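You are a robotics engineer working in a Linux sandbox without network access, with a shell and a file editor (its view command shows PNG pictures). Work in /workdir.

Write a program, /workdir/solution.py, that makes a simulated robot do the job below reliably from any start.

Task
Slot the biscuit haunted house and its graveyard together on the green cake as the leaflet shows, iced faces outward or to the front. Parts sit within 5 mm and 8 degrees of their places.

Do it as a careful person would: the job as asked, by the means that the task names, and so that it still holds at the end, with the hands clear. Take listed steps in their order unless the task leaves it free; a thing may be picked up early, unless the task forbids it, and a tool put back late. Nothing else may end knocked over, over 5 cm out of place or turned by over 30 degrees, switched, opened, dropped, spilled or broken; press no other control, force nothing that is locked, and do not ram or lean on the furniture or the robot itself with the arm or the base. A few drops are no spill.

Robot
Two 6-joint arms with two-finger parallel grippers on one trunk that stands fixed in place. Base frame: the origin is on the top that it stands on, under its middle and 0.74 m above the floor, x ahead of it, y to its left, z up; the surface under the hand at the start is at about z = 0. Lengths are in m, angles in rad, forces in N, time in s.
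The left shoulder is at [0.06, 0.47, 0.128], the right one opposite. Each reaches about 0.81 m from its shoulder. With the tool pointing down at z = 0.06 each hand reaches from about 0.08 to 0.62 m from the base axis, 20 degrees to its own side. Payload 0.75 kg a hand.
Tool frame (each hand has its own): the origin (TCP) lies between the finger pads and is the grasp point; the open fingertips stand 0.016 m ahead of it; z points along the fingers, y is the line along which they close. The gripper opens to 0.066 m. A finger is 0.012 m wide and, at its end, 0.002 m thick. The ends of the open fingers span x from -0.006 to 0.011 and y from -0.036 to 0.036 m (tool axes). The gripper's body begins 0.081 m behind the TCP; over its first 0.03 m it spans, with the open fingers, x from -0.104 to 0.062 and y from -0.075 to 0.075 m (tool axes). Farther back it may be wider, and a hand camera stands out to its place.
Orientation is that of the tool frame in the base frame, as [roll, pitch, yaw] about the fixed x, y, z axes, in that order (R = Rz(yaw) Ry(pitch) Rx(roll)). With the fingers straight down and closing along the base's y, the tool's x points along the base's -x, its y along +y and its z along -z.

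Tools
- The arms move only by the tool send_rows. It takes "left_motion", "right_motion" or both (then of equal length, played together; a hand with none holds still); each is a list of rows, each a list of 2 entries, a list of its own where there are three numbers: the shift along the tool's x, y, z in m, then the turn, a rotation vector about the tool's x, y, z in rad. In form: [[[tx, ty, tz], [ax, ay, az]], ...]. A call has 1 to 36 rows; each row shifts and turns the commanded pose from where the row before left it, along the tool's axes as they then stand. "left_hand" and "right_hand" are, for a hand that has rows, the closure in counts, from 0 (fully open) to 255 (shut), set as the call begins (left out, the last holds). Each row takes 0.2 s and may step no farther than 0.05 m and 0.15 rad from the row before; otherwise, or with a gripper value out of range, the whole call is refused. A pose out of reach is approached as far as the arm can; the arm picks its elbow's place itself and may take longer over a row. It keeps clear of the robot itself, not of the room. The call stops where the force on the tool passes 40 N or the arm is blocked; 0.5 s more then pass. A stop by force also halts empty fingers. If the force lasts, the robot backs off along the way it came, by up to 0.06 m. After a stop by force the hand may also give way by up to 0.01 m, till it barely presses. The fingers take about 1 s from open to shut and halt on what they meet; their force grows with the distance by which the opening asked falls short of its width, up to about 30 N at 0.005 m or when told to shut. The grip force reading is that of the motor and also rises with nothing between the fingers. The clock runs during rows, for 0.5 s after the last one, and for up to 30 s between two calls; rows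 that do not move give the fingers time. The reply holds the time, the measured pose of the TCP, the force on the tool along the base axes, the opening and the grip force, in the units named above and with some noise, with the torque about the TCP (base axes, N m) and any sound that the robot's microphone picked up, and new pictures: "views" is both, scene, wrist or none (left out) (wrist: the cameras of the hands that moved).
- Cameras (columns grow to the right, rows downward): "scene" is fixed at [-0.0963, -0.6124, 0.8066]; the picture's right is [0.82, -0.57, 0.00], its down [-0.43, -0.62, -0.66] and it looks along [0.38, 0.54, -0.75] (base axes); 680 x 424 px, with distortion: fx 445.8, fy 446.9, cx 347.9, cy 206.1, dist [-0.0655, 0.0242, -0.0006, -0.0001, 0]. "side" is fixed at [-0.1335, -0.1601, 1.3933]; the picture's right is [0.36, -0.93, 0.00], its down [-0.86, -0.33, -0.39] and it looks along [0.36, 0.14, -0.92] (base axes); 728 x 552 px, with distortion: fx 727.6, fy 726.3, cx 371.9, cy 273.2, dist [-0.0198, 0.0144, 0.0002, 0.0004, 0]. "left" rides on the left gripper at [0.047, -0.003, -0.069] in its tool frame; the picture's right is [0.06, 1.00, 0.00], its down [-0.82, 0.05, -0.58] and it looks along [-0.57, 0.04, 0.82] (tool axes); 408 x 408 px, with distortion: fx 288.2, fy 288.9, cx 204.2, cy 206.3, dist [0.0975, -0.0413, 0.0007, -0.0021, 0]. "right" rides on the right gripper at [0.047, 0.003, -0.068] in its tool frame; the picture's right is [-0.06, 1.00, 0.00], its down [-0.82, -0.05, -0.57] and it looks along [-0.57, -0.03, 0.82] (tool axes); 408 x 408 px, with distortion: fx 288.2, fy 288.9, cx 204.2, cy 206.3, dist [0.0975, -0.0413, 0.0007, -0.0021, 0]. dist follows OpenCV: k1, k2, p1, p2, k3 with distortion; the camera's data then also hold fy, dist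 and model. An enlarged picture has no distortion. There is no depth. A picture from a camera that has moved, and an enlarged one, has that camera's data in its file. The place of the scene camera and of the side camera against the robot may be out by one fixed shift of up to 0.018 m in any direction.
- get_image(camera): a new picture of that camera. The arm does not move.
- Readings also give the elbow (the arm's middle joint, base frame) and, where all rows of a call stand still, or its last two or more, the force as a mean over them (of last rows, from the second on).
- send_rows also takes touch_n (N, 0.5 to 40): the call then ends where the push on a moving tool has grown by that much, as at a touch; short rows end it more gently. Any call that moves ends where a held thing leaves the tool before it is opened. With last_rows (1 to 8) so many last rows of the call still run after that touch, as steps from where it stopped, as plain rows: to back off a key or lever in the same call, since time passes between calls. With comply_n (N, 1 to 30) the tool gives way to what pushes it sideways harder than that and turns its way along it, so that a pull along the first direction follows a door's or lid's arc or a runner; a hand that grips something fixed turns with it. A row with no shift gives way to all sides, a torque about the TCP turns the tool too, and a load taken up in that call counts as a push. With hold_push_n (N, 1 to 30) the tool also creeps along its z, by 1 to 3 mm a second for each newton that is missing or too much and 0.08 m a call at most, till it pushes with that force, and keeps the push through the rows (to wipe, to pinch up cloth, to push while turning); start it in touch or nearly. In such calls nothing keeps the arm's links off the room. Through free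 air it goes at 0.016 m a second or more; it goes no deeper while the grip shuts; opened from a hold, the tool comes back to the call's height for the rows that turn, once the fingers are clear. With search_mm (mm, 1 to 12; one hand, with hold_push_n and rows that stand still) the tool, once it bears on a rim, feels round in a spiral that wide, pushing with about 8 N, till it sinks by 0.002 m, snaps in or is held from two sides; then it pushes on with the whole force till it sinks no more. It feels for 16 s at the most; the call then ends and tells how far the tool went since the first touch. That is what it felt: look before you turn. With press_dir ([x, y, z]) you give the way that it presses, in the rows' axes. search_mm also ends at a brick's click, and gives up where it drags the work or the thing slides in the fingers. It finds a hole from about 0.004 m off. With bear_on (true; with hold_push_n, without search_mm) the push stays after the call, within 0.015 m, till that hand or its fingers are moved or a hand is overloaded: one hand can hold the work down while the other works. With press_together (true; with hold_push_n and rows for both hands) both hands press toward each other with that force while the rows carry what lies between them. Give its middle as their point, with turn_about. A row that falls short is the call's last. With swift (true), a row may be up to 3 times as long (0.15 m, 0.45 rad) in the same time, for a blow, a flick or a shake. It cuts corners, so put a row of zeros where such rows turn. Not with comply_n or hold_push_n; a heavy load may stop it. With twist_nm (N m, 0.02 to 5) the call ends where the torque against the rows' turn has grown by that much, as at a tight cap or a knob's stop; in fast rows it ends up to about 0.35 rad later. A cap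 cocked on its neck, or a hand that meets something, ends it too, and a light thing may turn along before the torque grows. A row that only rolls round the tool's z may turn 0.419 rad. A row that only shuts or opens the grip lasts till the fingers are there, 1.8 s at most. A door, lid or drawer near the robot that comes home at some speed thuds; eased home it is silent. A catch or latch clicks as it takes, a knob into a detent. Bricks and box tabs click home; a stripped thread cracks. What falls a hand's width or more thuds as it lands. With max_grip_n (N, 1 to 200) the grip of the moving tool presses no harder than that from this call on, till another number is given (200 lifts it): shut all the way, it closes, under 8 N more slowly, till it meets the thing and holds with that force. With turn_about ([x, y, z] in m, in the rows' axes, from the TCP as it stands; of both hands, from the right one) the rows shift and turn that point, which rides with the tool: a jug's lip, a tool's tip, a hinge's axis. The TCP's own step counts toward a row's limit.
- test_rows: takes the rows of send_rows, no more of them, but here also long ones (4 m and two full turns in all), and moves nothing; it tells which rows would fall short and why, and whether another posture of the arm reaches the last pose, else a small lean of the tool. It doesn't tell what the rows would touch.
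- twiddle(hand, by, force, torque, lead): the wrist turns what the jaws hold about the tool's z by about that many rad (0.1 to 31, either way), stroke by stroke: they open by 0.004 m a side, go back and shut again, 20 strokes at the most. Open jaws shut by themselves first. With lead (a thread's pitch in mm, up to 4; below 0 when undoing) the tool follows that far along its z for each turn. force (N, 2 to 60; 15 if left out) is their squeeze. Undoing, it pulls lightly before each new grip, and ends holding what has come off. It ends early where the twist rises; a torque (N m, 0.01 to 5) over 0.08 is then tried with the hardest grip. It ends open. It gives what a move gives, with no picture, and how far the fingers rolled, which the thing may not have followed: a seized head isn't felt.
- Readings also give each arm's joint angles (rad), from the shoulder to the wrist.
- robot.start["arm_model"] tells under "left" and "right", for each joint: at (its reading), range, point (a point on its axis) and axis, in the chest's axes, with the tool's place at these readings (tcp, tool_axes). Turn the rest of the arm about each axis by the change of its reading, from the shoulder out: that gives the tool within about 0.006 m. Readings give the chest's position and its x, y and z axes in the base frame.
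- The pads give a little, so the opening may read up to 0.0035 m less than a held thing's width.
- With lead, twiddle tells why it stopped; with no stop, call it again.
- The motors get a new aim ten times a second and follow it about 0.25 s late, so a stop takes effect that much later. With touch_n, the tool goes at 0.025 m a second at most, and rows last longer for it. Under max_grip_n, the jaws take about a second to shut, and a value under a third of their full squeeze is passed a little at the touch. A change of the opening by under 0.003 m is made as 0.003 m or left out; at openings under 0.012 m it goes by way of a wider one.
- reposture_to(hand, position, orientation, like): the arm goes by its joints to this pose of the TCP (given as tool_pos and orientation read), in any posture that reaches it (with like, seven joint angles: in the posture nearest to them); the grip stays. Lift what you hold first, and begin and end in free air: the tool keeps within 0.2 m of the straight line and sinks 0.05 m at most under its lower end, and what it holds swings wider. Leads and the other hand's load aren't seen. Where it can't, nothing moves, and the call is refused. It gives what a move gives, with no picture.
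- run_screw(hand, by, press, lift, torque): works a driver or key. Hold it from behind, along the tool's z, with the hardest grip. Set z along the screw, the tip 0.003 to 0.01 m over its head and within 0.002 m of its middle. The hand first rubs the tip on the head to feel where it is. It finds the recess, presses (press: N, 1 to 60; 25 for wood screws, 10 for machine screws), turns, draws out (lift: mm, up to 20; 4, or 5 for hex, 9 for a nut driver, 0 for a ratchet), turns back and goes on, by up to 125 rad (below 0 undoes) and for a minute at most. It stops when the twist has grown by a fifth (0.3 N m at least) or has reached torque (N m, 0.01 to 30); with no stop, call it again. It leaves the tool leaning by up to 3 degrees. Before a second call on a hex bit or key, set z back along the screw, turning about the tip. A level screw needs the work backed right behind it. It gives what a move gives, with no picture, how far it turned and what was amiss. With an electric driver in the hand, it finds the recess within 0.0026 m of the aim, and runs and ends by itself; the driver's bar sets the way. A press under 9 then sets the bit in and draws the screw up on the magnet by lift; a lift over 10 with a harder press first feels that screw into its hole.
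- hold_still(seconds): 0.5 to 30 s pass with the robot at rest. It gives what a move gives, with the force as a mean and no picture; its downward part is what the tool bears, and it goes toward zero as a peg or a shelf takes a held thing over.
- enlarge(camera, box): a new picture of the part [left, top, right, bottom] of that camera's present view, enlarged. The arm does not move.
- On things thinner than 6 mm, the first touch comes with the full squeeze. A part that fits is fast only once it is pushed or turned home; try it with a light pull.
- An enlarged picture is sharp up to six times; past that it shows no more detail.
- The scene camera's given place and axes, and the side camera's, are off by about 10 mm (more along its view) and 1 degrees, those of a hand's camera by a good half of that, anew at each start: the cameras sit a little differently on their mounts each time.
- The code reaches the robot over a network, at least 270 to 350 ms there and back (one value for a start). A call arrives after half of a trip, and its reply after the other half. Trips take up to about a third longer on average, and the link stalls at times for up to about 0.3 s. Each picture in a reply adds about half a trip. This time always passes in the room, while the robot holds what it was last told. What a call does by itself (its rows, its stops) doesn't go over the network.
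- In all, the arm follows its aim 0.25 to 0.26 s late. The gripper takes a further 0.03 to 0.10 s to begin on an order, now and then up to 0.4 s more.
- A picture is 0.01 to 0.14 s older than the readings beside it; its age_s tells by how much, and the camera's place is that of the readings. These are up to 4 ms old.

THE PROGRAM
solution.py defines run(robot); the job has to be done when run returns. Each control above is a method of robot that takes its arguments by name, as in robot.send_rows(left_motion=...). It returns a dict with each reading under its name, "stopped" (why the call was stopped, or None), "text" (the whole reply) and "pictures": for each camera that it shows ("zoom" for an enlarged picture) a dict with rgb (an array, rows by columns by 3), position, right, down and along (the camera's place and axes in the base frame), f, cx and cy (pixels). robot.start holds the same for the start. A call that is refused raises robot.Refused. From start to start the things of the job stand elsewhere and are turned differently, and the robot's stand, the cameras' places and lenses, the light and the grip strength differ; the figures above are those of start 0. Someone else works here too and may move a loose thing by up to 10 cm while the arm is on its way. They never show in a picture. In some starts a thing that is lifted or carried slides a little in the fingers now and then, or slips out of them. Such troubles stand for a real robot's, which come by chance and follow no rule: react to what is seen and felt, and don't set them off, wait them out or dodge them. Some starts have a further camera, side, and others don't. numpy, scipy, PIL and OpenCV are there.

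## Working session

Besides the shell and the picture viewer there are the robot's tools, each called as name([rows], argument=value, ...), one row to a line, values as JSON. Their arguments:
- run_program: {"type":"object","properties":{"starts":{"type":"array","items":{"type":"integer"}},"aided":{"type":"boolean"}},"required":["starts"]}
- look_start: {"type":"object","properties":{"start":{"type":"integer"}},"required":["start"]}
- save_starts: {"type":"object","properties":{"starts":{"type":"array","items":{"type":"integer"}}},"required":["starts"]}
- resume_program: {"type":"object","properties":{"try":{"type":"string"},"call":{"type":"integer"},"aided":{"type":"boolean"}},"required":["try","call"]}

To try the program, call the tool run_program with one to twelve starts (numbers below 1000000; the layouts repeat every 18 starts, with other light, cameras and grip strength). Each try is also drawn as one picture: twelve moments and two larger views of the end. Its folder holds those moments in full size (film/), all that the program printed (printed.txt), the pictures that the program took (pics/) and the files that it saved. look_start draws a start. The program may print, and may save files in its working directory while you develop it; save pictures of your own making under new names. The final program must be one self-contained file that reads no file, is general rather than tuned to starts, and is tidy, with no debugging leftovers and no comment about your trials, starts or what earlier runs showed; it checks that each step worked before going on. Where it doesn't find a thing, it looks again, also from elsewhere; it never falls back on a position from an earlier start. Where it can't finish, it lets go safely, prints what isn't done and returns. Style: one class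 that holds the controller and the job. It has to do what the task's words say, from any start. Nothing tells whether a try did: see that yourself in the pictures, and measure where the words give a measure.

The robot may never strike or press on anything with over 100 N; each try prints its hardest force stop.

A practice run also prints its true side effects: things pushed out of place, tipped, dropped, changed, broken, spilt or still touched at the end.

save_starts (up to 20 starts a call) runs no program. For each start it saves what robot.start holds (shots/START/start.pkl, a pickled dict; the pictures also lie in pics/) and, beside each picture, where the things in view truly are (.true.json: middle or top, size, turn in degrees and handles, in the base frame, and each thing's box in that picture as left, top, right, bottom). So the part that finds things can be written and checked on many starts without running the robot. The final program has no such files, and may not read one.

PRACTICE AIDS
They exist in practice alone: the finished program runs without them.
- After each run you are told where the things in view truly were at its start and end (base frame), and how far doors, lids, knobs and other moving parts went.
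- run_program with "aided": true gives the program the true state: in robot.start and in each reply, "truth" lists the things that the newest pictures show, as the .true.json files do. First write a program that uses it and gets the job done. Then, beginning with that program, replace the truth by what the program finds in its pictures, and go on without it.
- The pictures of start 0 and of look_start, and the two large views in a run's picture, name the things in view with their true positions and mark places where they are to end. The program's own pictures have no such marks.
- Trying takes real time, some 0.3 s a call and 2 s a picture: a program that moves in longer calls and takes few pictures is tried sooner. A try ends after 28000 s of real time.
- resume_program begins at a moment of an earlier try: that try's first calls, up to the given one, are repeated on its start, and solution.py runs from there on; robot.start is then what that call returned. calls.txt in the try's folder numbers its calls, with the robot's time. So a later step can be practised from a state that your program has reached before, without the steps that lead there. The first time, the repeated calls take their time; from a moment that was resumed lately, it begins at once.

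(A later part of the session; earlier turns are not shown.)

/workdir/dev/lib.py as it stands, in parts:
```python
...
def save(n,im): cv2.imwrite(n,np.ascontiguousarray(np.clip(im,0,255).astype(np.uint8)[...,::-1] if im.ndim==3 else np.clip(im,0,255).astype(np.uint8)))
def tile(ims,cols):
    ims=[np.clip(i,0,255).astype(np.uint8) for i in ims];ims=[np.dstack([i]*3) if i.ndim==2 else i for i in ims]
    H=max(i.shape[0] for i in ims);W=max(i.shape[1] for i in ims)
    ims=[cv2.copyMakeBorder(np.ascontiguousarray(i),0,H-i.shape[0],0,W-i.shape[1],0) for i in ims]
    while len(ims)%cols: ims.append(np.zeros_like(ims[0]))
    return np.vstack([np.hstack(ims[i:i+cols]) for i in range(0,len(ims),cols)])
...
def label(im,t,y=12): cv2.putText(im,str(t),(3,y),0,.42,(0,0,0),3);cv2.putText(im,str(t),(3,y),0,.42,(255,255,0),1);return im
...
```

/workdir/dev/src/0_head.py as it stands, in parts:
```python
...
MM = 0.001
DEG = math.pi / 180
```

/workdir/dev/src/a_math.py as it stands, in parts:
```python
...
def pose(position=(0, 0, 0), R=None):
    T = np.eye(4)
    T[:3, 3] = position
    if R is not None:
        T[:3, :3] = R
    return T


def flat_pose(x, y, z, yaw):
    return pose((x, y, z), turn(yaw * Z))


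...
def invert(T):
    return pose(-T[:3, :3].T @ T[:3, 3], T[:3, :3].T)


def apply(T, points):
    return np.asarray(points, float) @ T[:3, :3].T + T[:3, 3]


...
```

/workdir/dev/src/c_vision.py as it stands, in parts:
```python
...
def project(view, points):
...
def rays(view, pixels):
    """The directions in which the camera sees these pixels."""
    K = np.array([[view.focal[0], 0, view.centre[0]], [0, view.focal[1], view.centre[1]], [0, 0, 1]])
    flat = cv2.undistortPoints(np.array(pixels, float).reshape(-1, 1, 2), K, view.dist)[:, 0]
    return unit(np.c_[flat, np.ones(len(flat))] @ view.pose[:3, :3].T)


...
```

View /tmp/a.png

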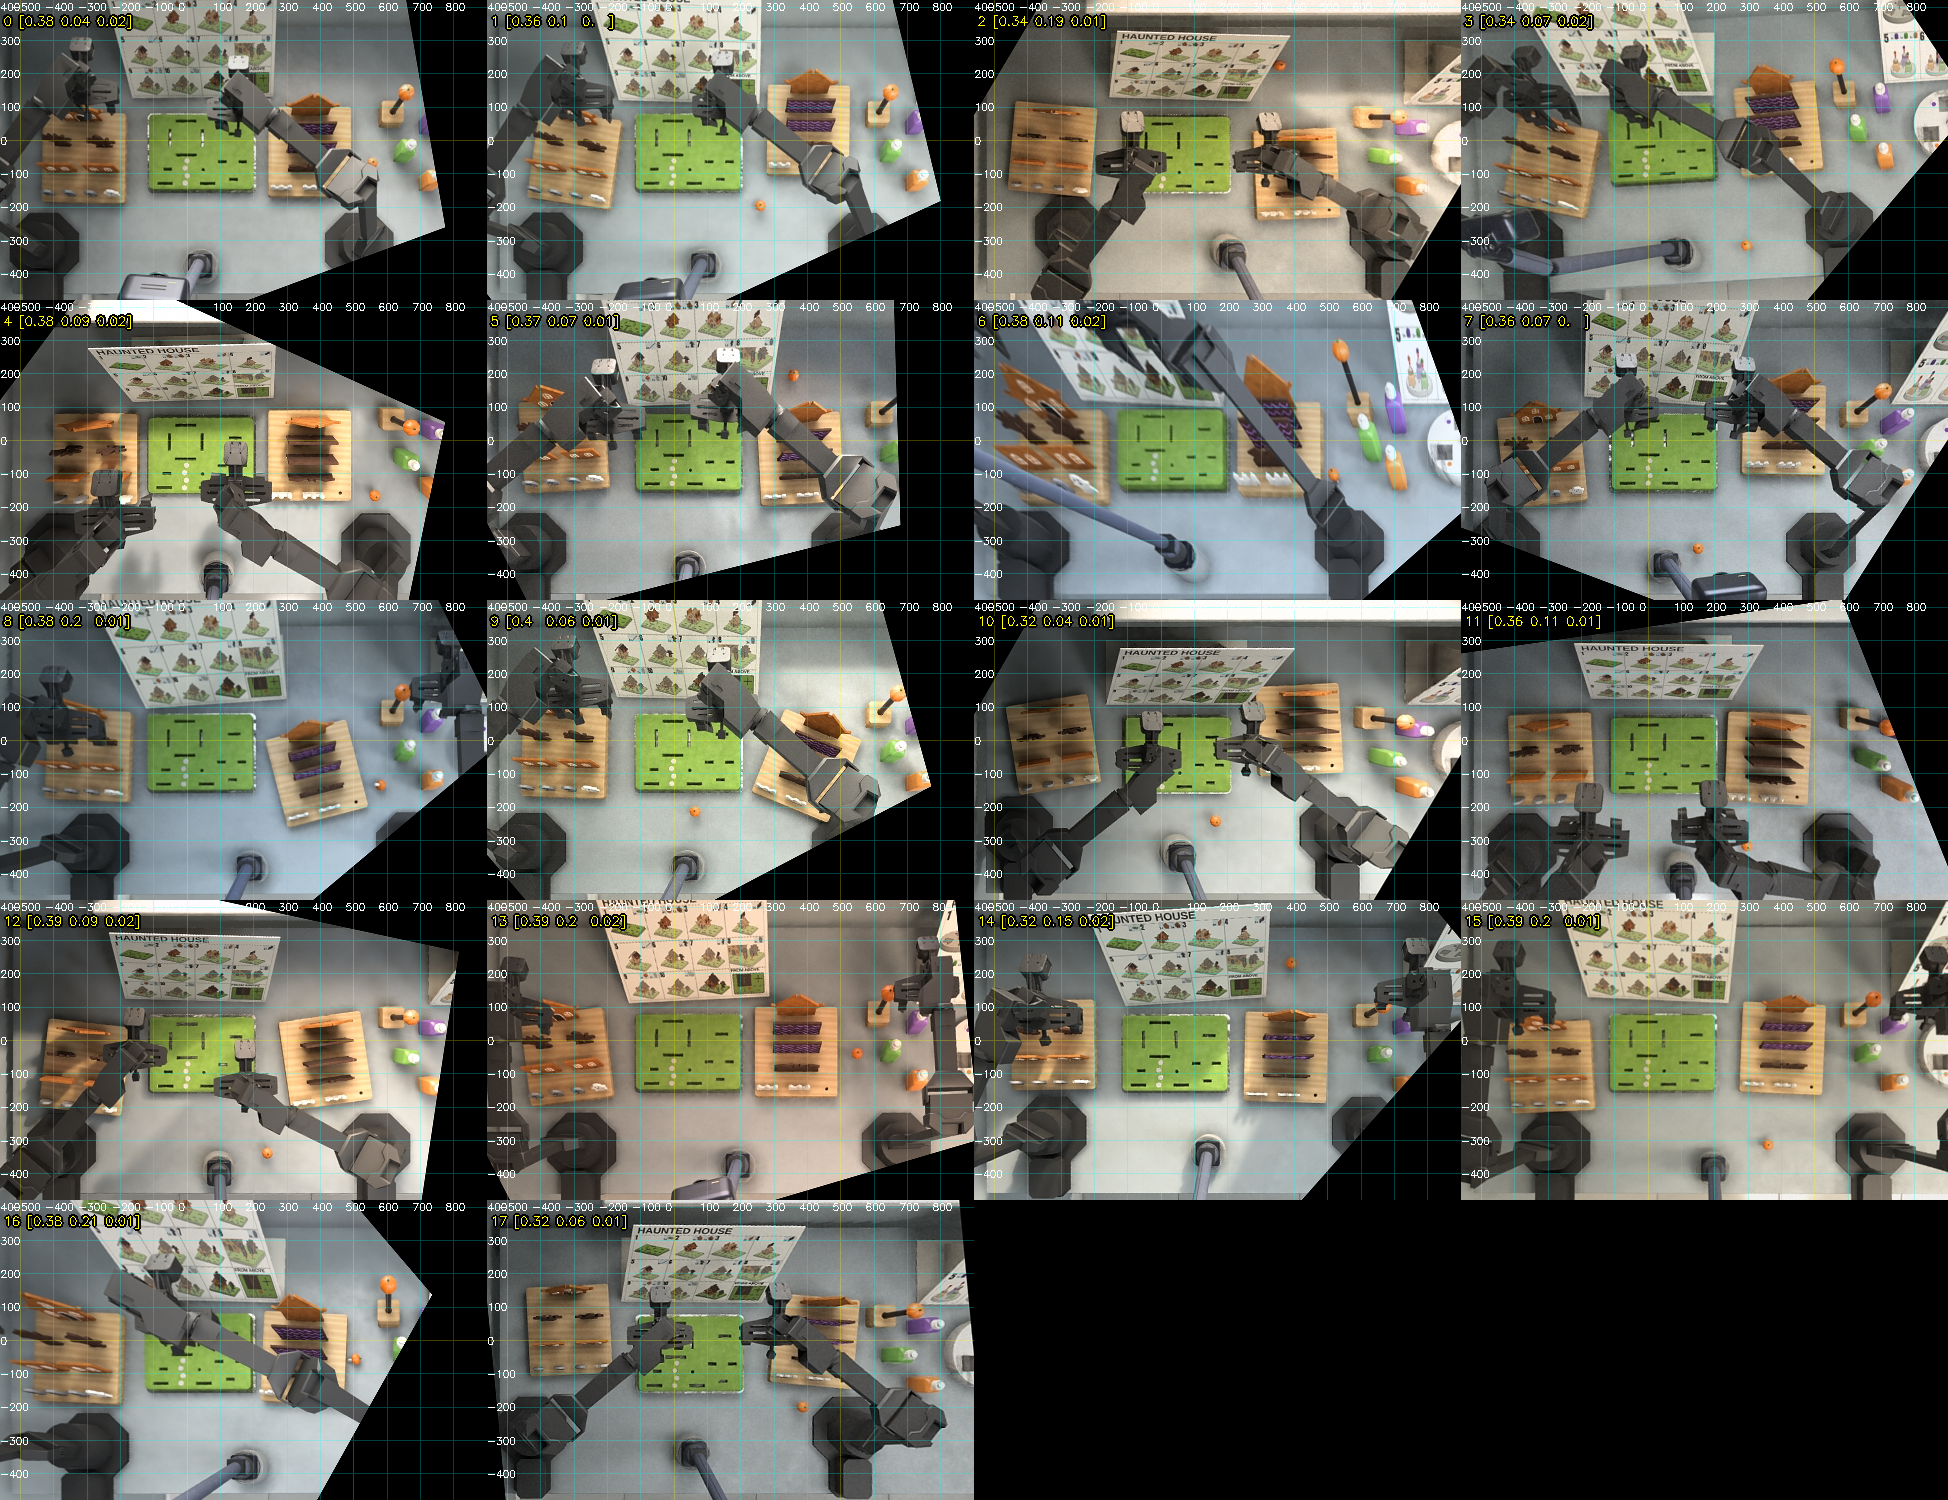

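```bash
cd /workdir/dev; cat > t1.py <<'E'
from lib import *
F=pickle.load(open('fixed.pkl','rb'))
ims=[]
def box(im,v,T,x0,x1,y0,y1,z0,z1,col,lean=0):
    C=np.array([[x+lean*(z-z0),y,z-21] for x in(x0,x1) for y in(y0,y1) for z in(z0,z1)])*MM
    u=project(v,apply(T,C))
    for a in range(8):
        for k in (1,2,4):
            if not a&k: cv2.line(im,tuple(int(c) for c in u[a]),tuple(int(c) for c in u[a|k]),col,1,cv2.LINE_AA)
for s in (2,4,10,12,14,17):
  for cam in('scene','side'):
    v,T=F[s,cam]
    im=cv2.imread(f'/workdir/shots/{s}/pics/000_{cam}.png')[...,::-1].copy()
    box(im,v,T,118,118,-260,170,0,320,(255,0,0),lean=.27)
    box(im,v,T,40,90,-640,-580,0,190,(0,255,255))
    ims.append(label(im,f'{s}',25))
save('/tmp/a.png',tile([ims[i] for i in (0,2,4,1,3,5,6,8,10,7,9,11)],3))
E
python t1.py
```

```text
(no output)
```

View /tmp/a.png

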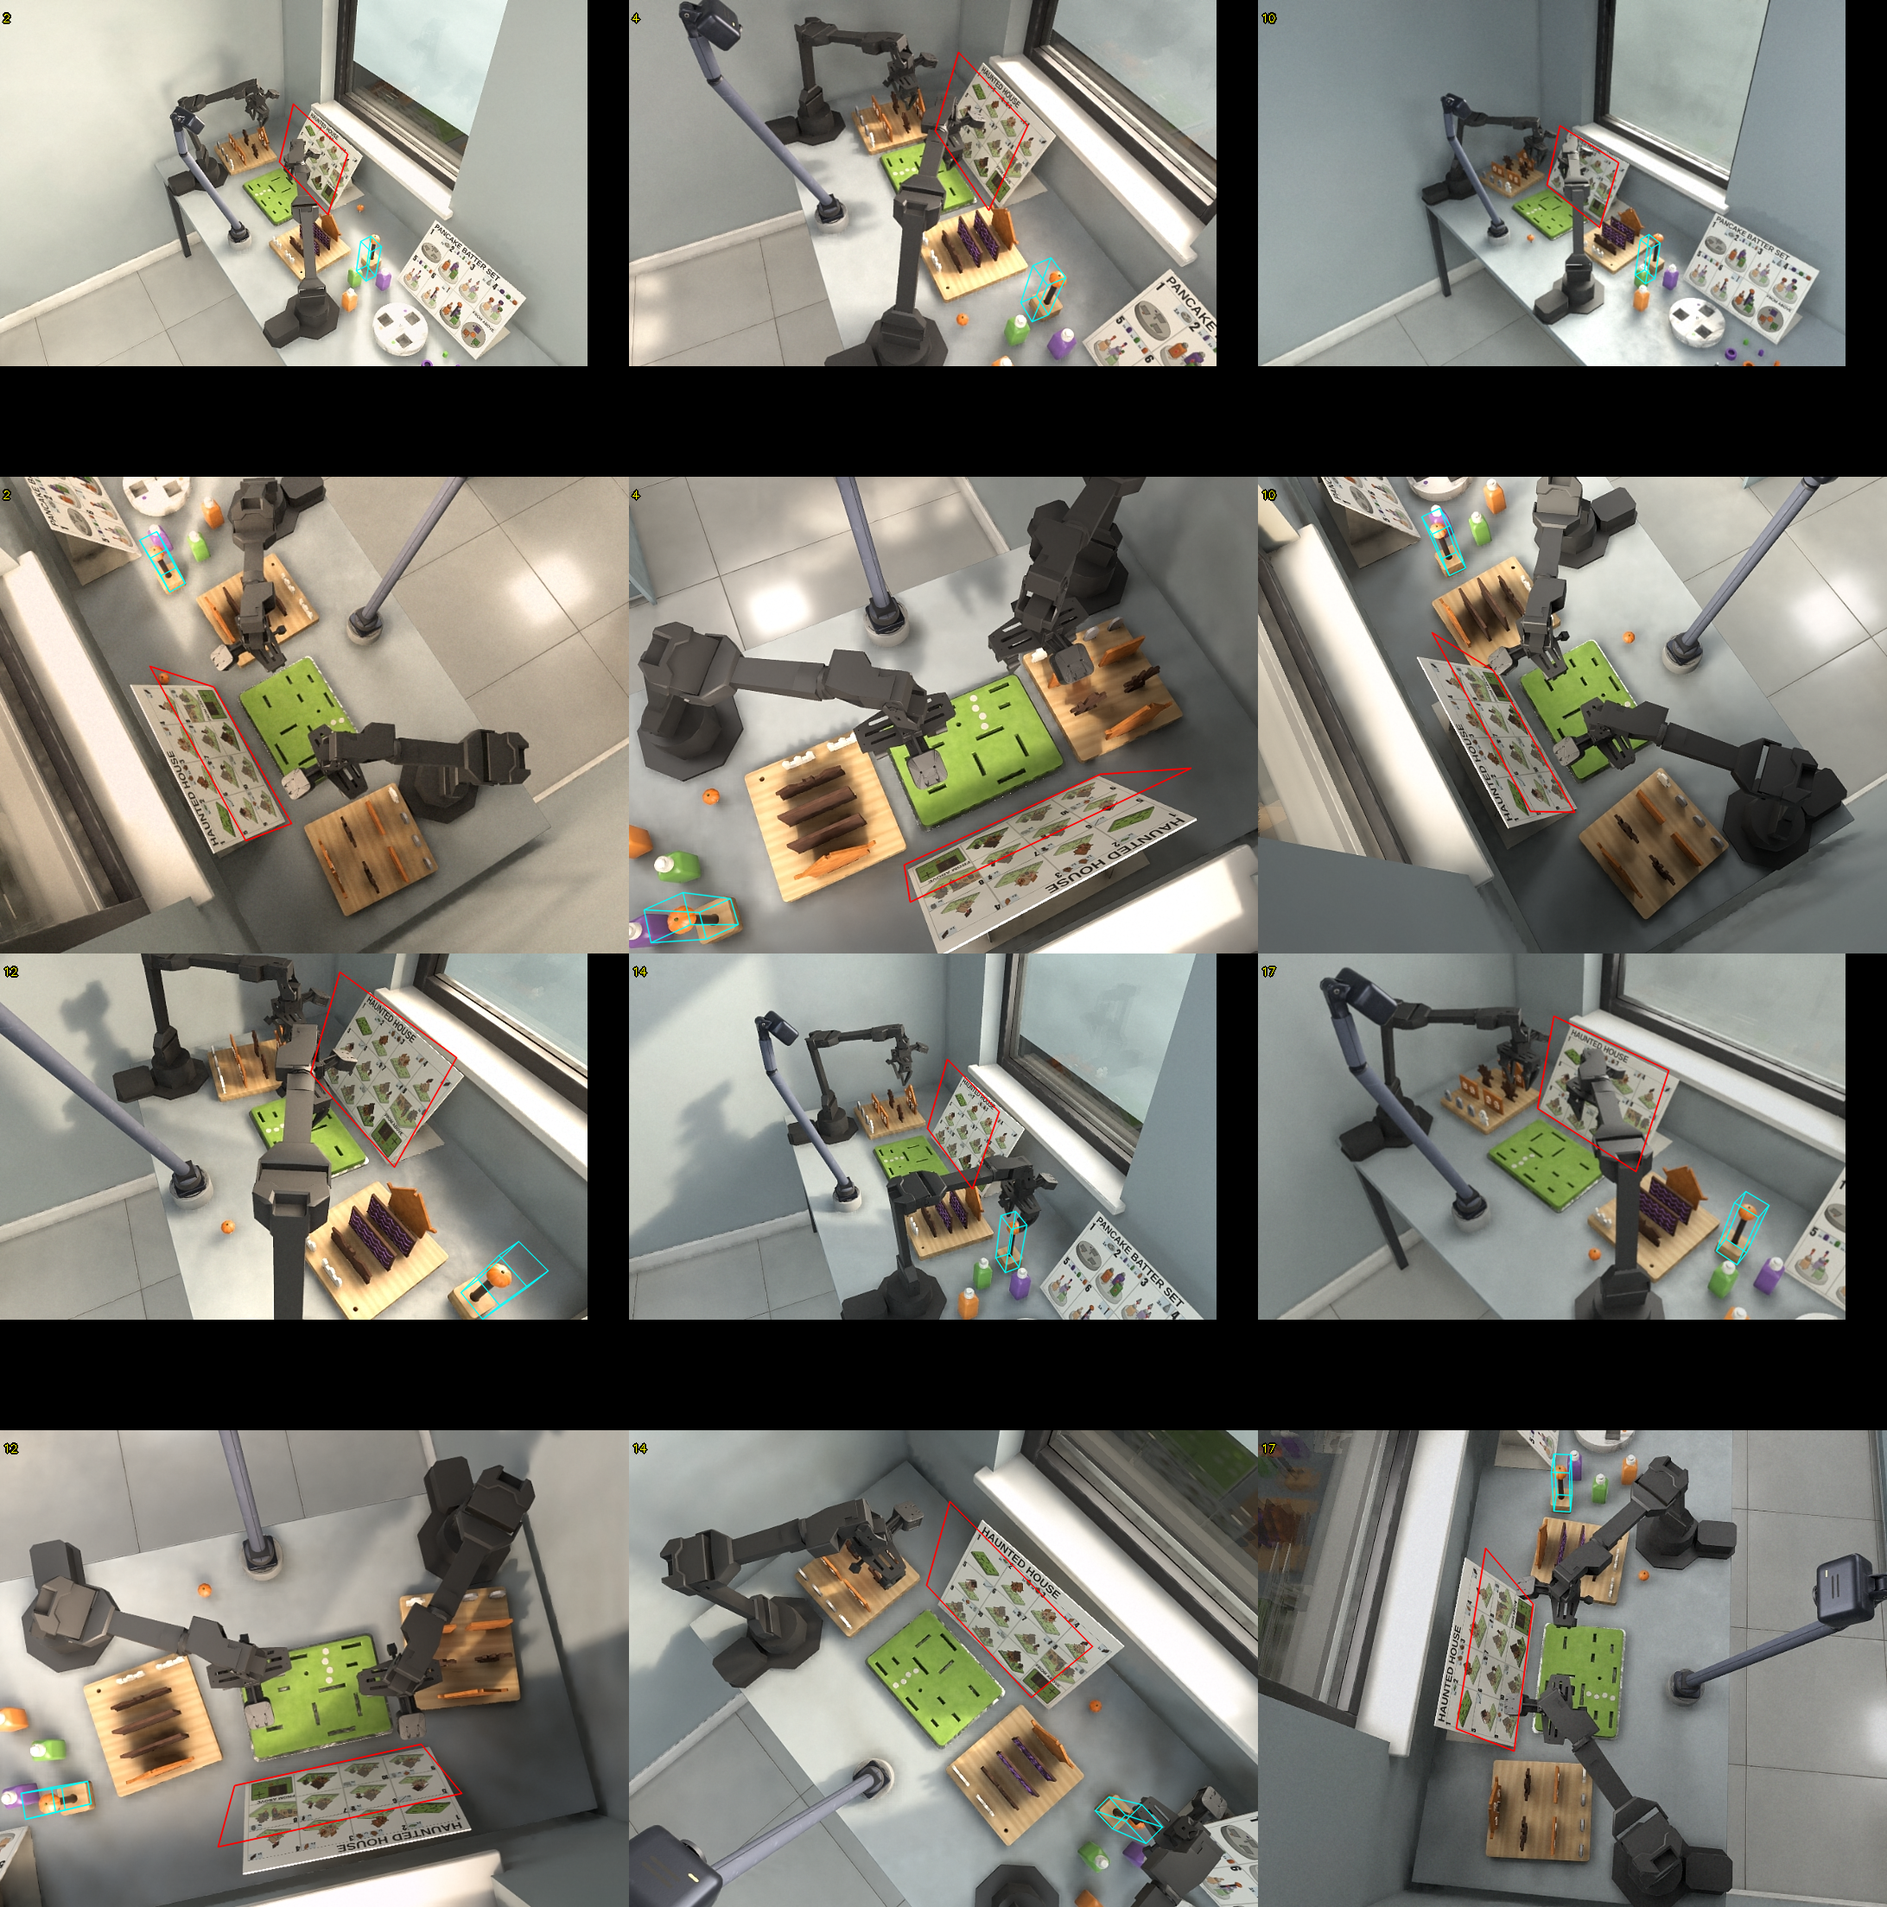

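```bash
cd /workdir/dev; cat > t1.py <<'E'
from lib import *
F=pickle.load(open('fixed.pkl','rb'))
def tri(obs,frame=True):
    A=np.zeros((3,3));b=np.zeros(3)
    for s,cam,u in obs:
        v,T=F[s,cam]; I=invert(T) if frame else np.eye(4)
        d=I[:3,:3]@rays(v,[u])[0];o=apply(I,v.pose[:3,3])
        P=np.eye(3)-np.outer(d,d);A+=P;b+=P@o
    return np.linalg.solve(A,b)*1e3
print(tri([(4,'scene',(407,74)),(4,'side',(657,395))]),tri([(4,'scene',(495,158)),(4,'side',(359,551))]))
print(tri([(12,'scene',(430,41)),(12,'side',(545,463))]),tri([(12,'scene',(537,142)),(12,'side',(281,513))]))
k=1/.875
def px(x,y): return ((x*k)%728,(y*k)%552)
print(tri([(14,'scene',px(985,1093)),(14,'side',px(995,1541))]),tri([(14,'scene',px(1037,1146)),(14,'side',px(1138,1667))]))
print(tri([(17,'scene',px(1590,1036)),(17,'side',px(1453,1748))]),tri([(17,'scene',px(1706,1094)),(17,'side',px(1483,1578))]))
print('stick',tri([(4,'scene',px(1068,282)),(4,'side',px(690,931))]))
# pole (base frame)
print('pole foot',tri([(17,'scene',px(1490,1222)),(17,'side',px(1704,1706))],False))
print('pole cam',tri([(17,'scene',px(1383,1013)),(17,'side',px(1868,1612))],False), tri([(14,'scene',px(795,1040)),(14,'side',px(690,1895))],False))
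E
python t1.py
```

```text
[274.65 154.23 250.76] [ 289.38 -265.12  241.06]
[297.19 170.71 227.58] [ 273.98 -245.57  210.46]
[283.37 120.07 212.4 ] [ 285.63 -304.32  227.9 ]
[265.23 160.18 254.56] [ 274.1  -268.79  234.32]
stick [  76.37 -611.91  136.5 ]
pole foot [12.28  5.17 44.52]
pole cam [-110.34    1.57  676.44] [-115.34   14.21  671.73]
```

```bash
cd /workdir/dev; cat > t1.py <<'E'
from lib import *
import collections
out=collections.defaultdict(list)
for s in range(18):
    d=json.load(open(f'/workdir/shots/{s}/pics/000_side.true.json'))['things']
    d2=json.load(open(f'/workdir/shots/{s}/pics/000_scene.true.json'))['things']
    al={(t['name'],tuple(t['centre'])):t for t in d+d2}.values()
    for side,ref in (('L','gingerbread house front'),('R','plain gingerbread gable')):
        r=[t for t in al if t['name']==ref]
        if not r: continue
        r=r[0]; T=flat_pose(*r['centre'][:2],0,(r['yaw']+90)*DEG)
        for t in al:
            p=apply(invert(T),t['centre'])*1e3
            if abs(p[1])<130 and p[0]>-260 and 'pump' not in t['name']: out[side,t['name'],round(p[0]/30),round(p[1]/30)].append(p)
        print(s,side,r['centre'],r['yaw']+90,end=' | ')
    print([ (t['centre'],t['tilt']) for t in al if 'pump' in t['name']])
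for k,v in sorted(out.items()): print(k,len(v),np.mean(v,0),np.std(v,0))
E
python t1.py; cat fitout.py | head -50
```

```text
0 L [0.432, 0.345, 0.078] -1.0 | 0 R [0.45, -0.32, 0.078] 0.0 | [([0.304, -0.503, 0.023], 0)]
1 L [0.426, 0.37, 0.078] -8.0 | 1 R [0.515, -0.307, 0.078] -1.0 | [([0.179, -0.164, 0.023], 0)]
2 L [0.415, 0.509, 0.078] -5.0 | 2 R [0.341, -0.196, 0.078] 3.0 | [([0.552, -0.148, 0.023], 0)]
3 L [0.394, 0.354, 0.078] -14.0 | 3 R [0.472, -0.3, 0.078] 3.0 | [([0.015, -0.194, 0.023], 0)]
4 L [0.44, 0.359, 0.078] 0.0 | 4 R [0.45, -0.27, 0.078] 0.0 | [([0.225, -0.46, 0.023], 0)]
5 L [0.469, 0.375, 0.078] 4.0 | 5 R [0.431, -0.323, 0.078] 3.0 | [([0.562, -0.306, 0.023], 0)]
6 L [0.426, 0.371, 0.078] 1.0 | 6 R [0.45, -0.27, 0.078] 0.0 | [([0.252, -0.434, 0.023], 0)]
7 L [0.427, 0.371, 0.078] 6.0 | 7 R [0.515, -0.356, 0.078] -1.0 | [([0.052, -0.099, 0.023], 0)]
8 L [0.442, 0.475, 0.078] -3.0 | 8 R [0.382, -0.164, 0.078] 14.0 | [([0.241, -0.376, 0.018], 137)]
9 L [0.449, 0.362, 0.078] -2.0 | 9 R [0.402, -0.39, 0.078] -22.0 | [([0.164, -0.022, 0.023], 0)]
10 L [0.43, 0.385, 0.078] 9.0 | 10 R [0.474, -0.35, 0.078] 3.0 | [([0.097, -0.108, 0.023], 0)]
11 L [0.441, 0.385, 0.078] 2.0 | 11 R [0.442, -0.262, 0.078] -3.0 | [([0.081, -0.192, 0.023], 0)]
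12 L [0.411, 0.385, 0.078] -6.0 | 12 R [0.431, -0.3, 0.078] 8.0 | [([0.05, -0.143, 0.023], 0)]
13 L [0.435, 0.523, 0.078] 7.0 | 13 R [0.45, -0.17, 0.078] 0.0 | [([0.332, -0.349, 0.023], 0)]
14 L [0.424, 0.461, 0.078] 1.0 | 14 R [0.388, -0.229, 0.078] -1.0 | [([0.553, -0.242, 0.023], 0)]
15 L [0.407, 0.485, 0.078] 3.0 | 15 R [0.462, -0.208, 0.078] -2.0 | [([0.069, -0.161, 0.023], 0)]
16 L [0.433, 0.497, 0.078] -2.0 | 16 R [0.431, -0.166, 0.078] -3.0 | [([0.319, -0.308, 0.012], 66)]
17 L [0.47, 0.365, 0.078] 3.0 | 17 R [0.437, -0.376, 0.078] -5.0 | [([0.133, -0.326, 0.023], 0)]
('L', 'ghost biscuit', -7, -3) 18 [-220.07  -91.58   41.  ] [0.53 1.13 0.  ]
('L', 'gingerbread house front', 0, 0) 18 [-0.  0. 78.] [0. 0. 0.]
('L', 'gingerbread side wall', -5, -2) 18 [-150.2   -61.67   47.  ] [0.33 0.61 0.  ]
('L', 'gingerbread side wall', -5, 2) 18 [-150.02   62.26   47.  ] [0.53 0.78 0.  ]
('L', 'gravestone biscuit', -7, -1) 18 [-219.98  -27.66   35.  ] [0.39 1.12 0.  ]
('L', 'gravestone biscuit', -7, 1) 18 [-219.94   34.42   35.  ] [0.53 1.14 0.  ]
('L', 'gravestone biscuit', -7, 3) 18 [-219.79   96.38   35.  ] [0.75 1.1  0.  ]
('L', 'pointed tree biscuit', -3, -2) 10 [-75.23 -59.57  55.  ] [0.26 0.47 0.  ]
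('L', 'pointed tree biscuit', -2, -2) 8 [-74.79 -60.08  55.  ] [0.21 0.73 0.  ]
('L', 'split tree biscuit', -3, 2) 7 [-75.46  59.58  57.  ] [0.41 0.25 0.  ]
('L', 'split tree biscuit', -2, 2) 11 [-74.58  60.35  57.  ] [0.44 0.25 0.  ]
('R', 'bat biscuit', -6, 0) 15 [-165.13   -0.14   41.  ] [0.17 0.62 0.  ]
('R', 'bat biscuit', -5, 0) 3 [-164.35   -0.47   41.  ] [0.29 0.56 0.  ]
('R', 'fence biscuit', -7, 0) 18 [-219.98   -8.22   32.  ] [0.26 1.06 0.  ]
('R', 'fence biscuit', -7, 3) 18 [-220.03   84.83   32.  ] [0.62 1.1  0.  ]
('R', 'plain gingerbread gable', 0, 0) 18 [ 0.  0. 78.] [0. 0. 0.]
('R', 'roof biscuit', -4, 0) 18 [-110.06   -0.16   53.  ] [0.28 0.53 0.  ]
('R', 'roof biscuit', -2, 0) 18 [-54.99  -0.13  53.  ] [0.27 0.29 0.  ]
from lib import *
from scipy.optimize import least_squares
H={'gable':[(30,0),(30,16),(55,16),(55,64),(59,65.8),(76.4,80.3),(72.3,84.7),(68.5,84.4),(61,78),(5.5,144.5),(4,142.5),(4,129.5)],
'wall':[(25,0),(25,16),(45.5,16),(45.5,82)],
'split':[(18,0),(18,16),(24.5,16),(14,45.5),(26.5,57.5),(42,60),(40,68.7),(26,69.7),(31.7,89.5),(23,91),(14,72),(12.5,101.5),(6,101.5),(4,98),(4,51.7)],
'pointed':[(4,35.7),(4,2.5),(6,0),(24.5,0),(14,29.5),(26.5,41.7),(42,44),(40,52.7),(26,53.7),(31.7,73.5),(23,75),(14,56),(12,86),(0,98)],
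'ghost':[(12,0),(12,16),(17.8,16),(14,35.5),(21.5,45.7),(12.8,50),(11.5,62),(6,68),(0,70)],
'grave':[(12,0),(12,16),(16,16),(16,42),(14,50),(8,56),(0,58)],
'fence':[(22,0),(22,16),(31,16),(31,42),(24.7,51),(18.5,42),(18.5,33),(6,33),(6,42),(0,51)],
'bat':[(44.5,0),(46,1.7),(46,10),(54,10),(54,1.7),(55.5,0),(64,0),(64,34),(52,40),(66,56),(36.5,67.5),(22,53),(10.5,52),(9,70),(4,62)],
'roof':[(42.8,0),(45.5,3.5),(45.5,8),(54.5,8),(54.5,3.5),(57.2,0),(68,0),(68,93)]}
def full(h):
    h=np.array(h,float);m=h[::-1]*(-1,1);return np.vstack([h,m[m[:,0]!=0]])
ims=[]
for d in kept('010_start0')+kept('014_start0'):
    if d['tag']!='part' or 'pump' in d['name']: continue
    t=d['truth'];k=[k for k in H if k in t['name'].replace('front','gable')][0];v=d['view']
    P=pose((t['centre'][0]-.004,t['centre'][1],.006),turn((t['yaw']+90)*DEG*Z)@np.array([[0,0,-1],[-1,0,0],[0,1,0.]]))
    G=invert(d['grasp'])@P;G[1,3]=0;T=d['tool']@G
    h0=np.array(H[k],float);h=h0.copy();fixed=h0[:,0]==0
    fing=[(prism(np.array([(-1,17.5),(10.3,17.5),(24,-31),(30,-60),(-27,-60),(-26,-44)])[::-1]*(1,-1),-10,10),d['tool']@np.array([[1,0,0,0],[0,0,1,0],[0,-1,0,0],[0,0,0,1.]]))]
    def shape(h):
        o=full(h);return prism(o,-3.5,3.5,np.vstack([rim(o,3.1,(0,90),1.5,crease=0),rim(o,-3.1,(180,90),1.5,crease=0)]))
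    S=shape(h);_,T=search(v,edge_maps(v,1.5),visible_edges(v,S,T,vague=fing),[T@twist(np.r_[0,0,0,0,0,a*DEG]) for a in np.arange(-4,4.1,1)],grid((T[:3,0]*.5*MM,12),(T[:3,1]*.5*MM,8)))
    for it,reach in enumerate((4,3,3,2,2)):
        S=shape(h);e=visible_edges(v,S,T,vague=fing);T=refine([(v,e)],T,[.01,.01,.0003,.01,.01,.05],(reach,reach)).pose
        pts,ways,w=visible_edges(v,S,T,vague=fing);px,n=edge_normals(v,apply(T,pts),ways@T[:3,:3].T);off,st=nearest_edges(v,px,n,reach);tg=px+off[:,None]*n
        o=full(h);a=o;b=np.roll(o,-1,0);p2=pts[:,:2]/MM
        tt=np.clip(((p2[:,None]-a)*(b-a)).sum(2)/((b-a)**2).sum(1),0,1);seg=np.linalg.norm(a+tt[...,None]*(b-a)-p2[:,None],axis=2).argmin(1);tt=tt[np.arange(len(seg)),seg]
        def f(x):
            hh=x.reshape(-1,2).copy();hh[fixed,0]=0;o=full(hh);p=o[seg]+tt[:,None]*(np.roll(o,-1,0)-o)[seg]
            return np.r_[((project(v,apply(T,np.c_[p*MM,pts[:,2]]))-tg)*n).sum(1)*(st>.05),(x-h0.ravel())*.5]
        h=least_squares(f,h.ravel(),loss='cauchy',f_scale=.6).x.reshape(-1,2);h[fixed,0]=0
    print(k,[(round(float(a),1),round(float(b),1)) for a,b in h])
    ims.append(draw(v,apply(T,pts),1,r=7))
save('/tmp/a.png',tile(ims,4)[:, :])
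K=kept('014_start0');ims=[]
for d in K:
    if d['tag']=='rack':
        c=(.33,.345) if d['side']>0 else (.345,-.32)
        ims.append(rectify(d['view'],flat_pose(c[0]-.004,c[1],0,-math.pi/2-(DEG if d['side']>0 else 0)),(-150,150),(-170,170),.75,20,22))
save('/tmp/b.png',tile(ims,4))
```

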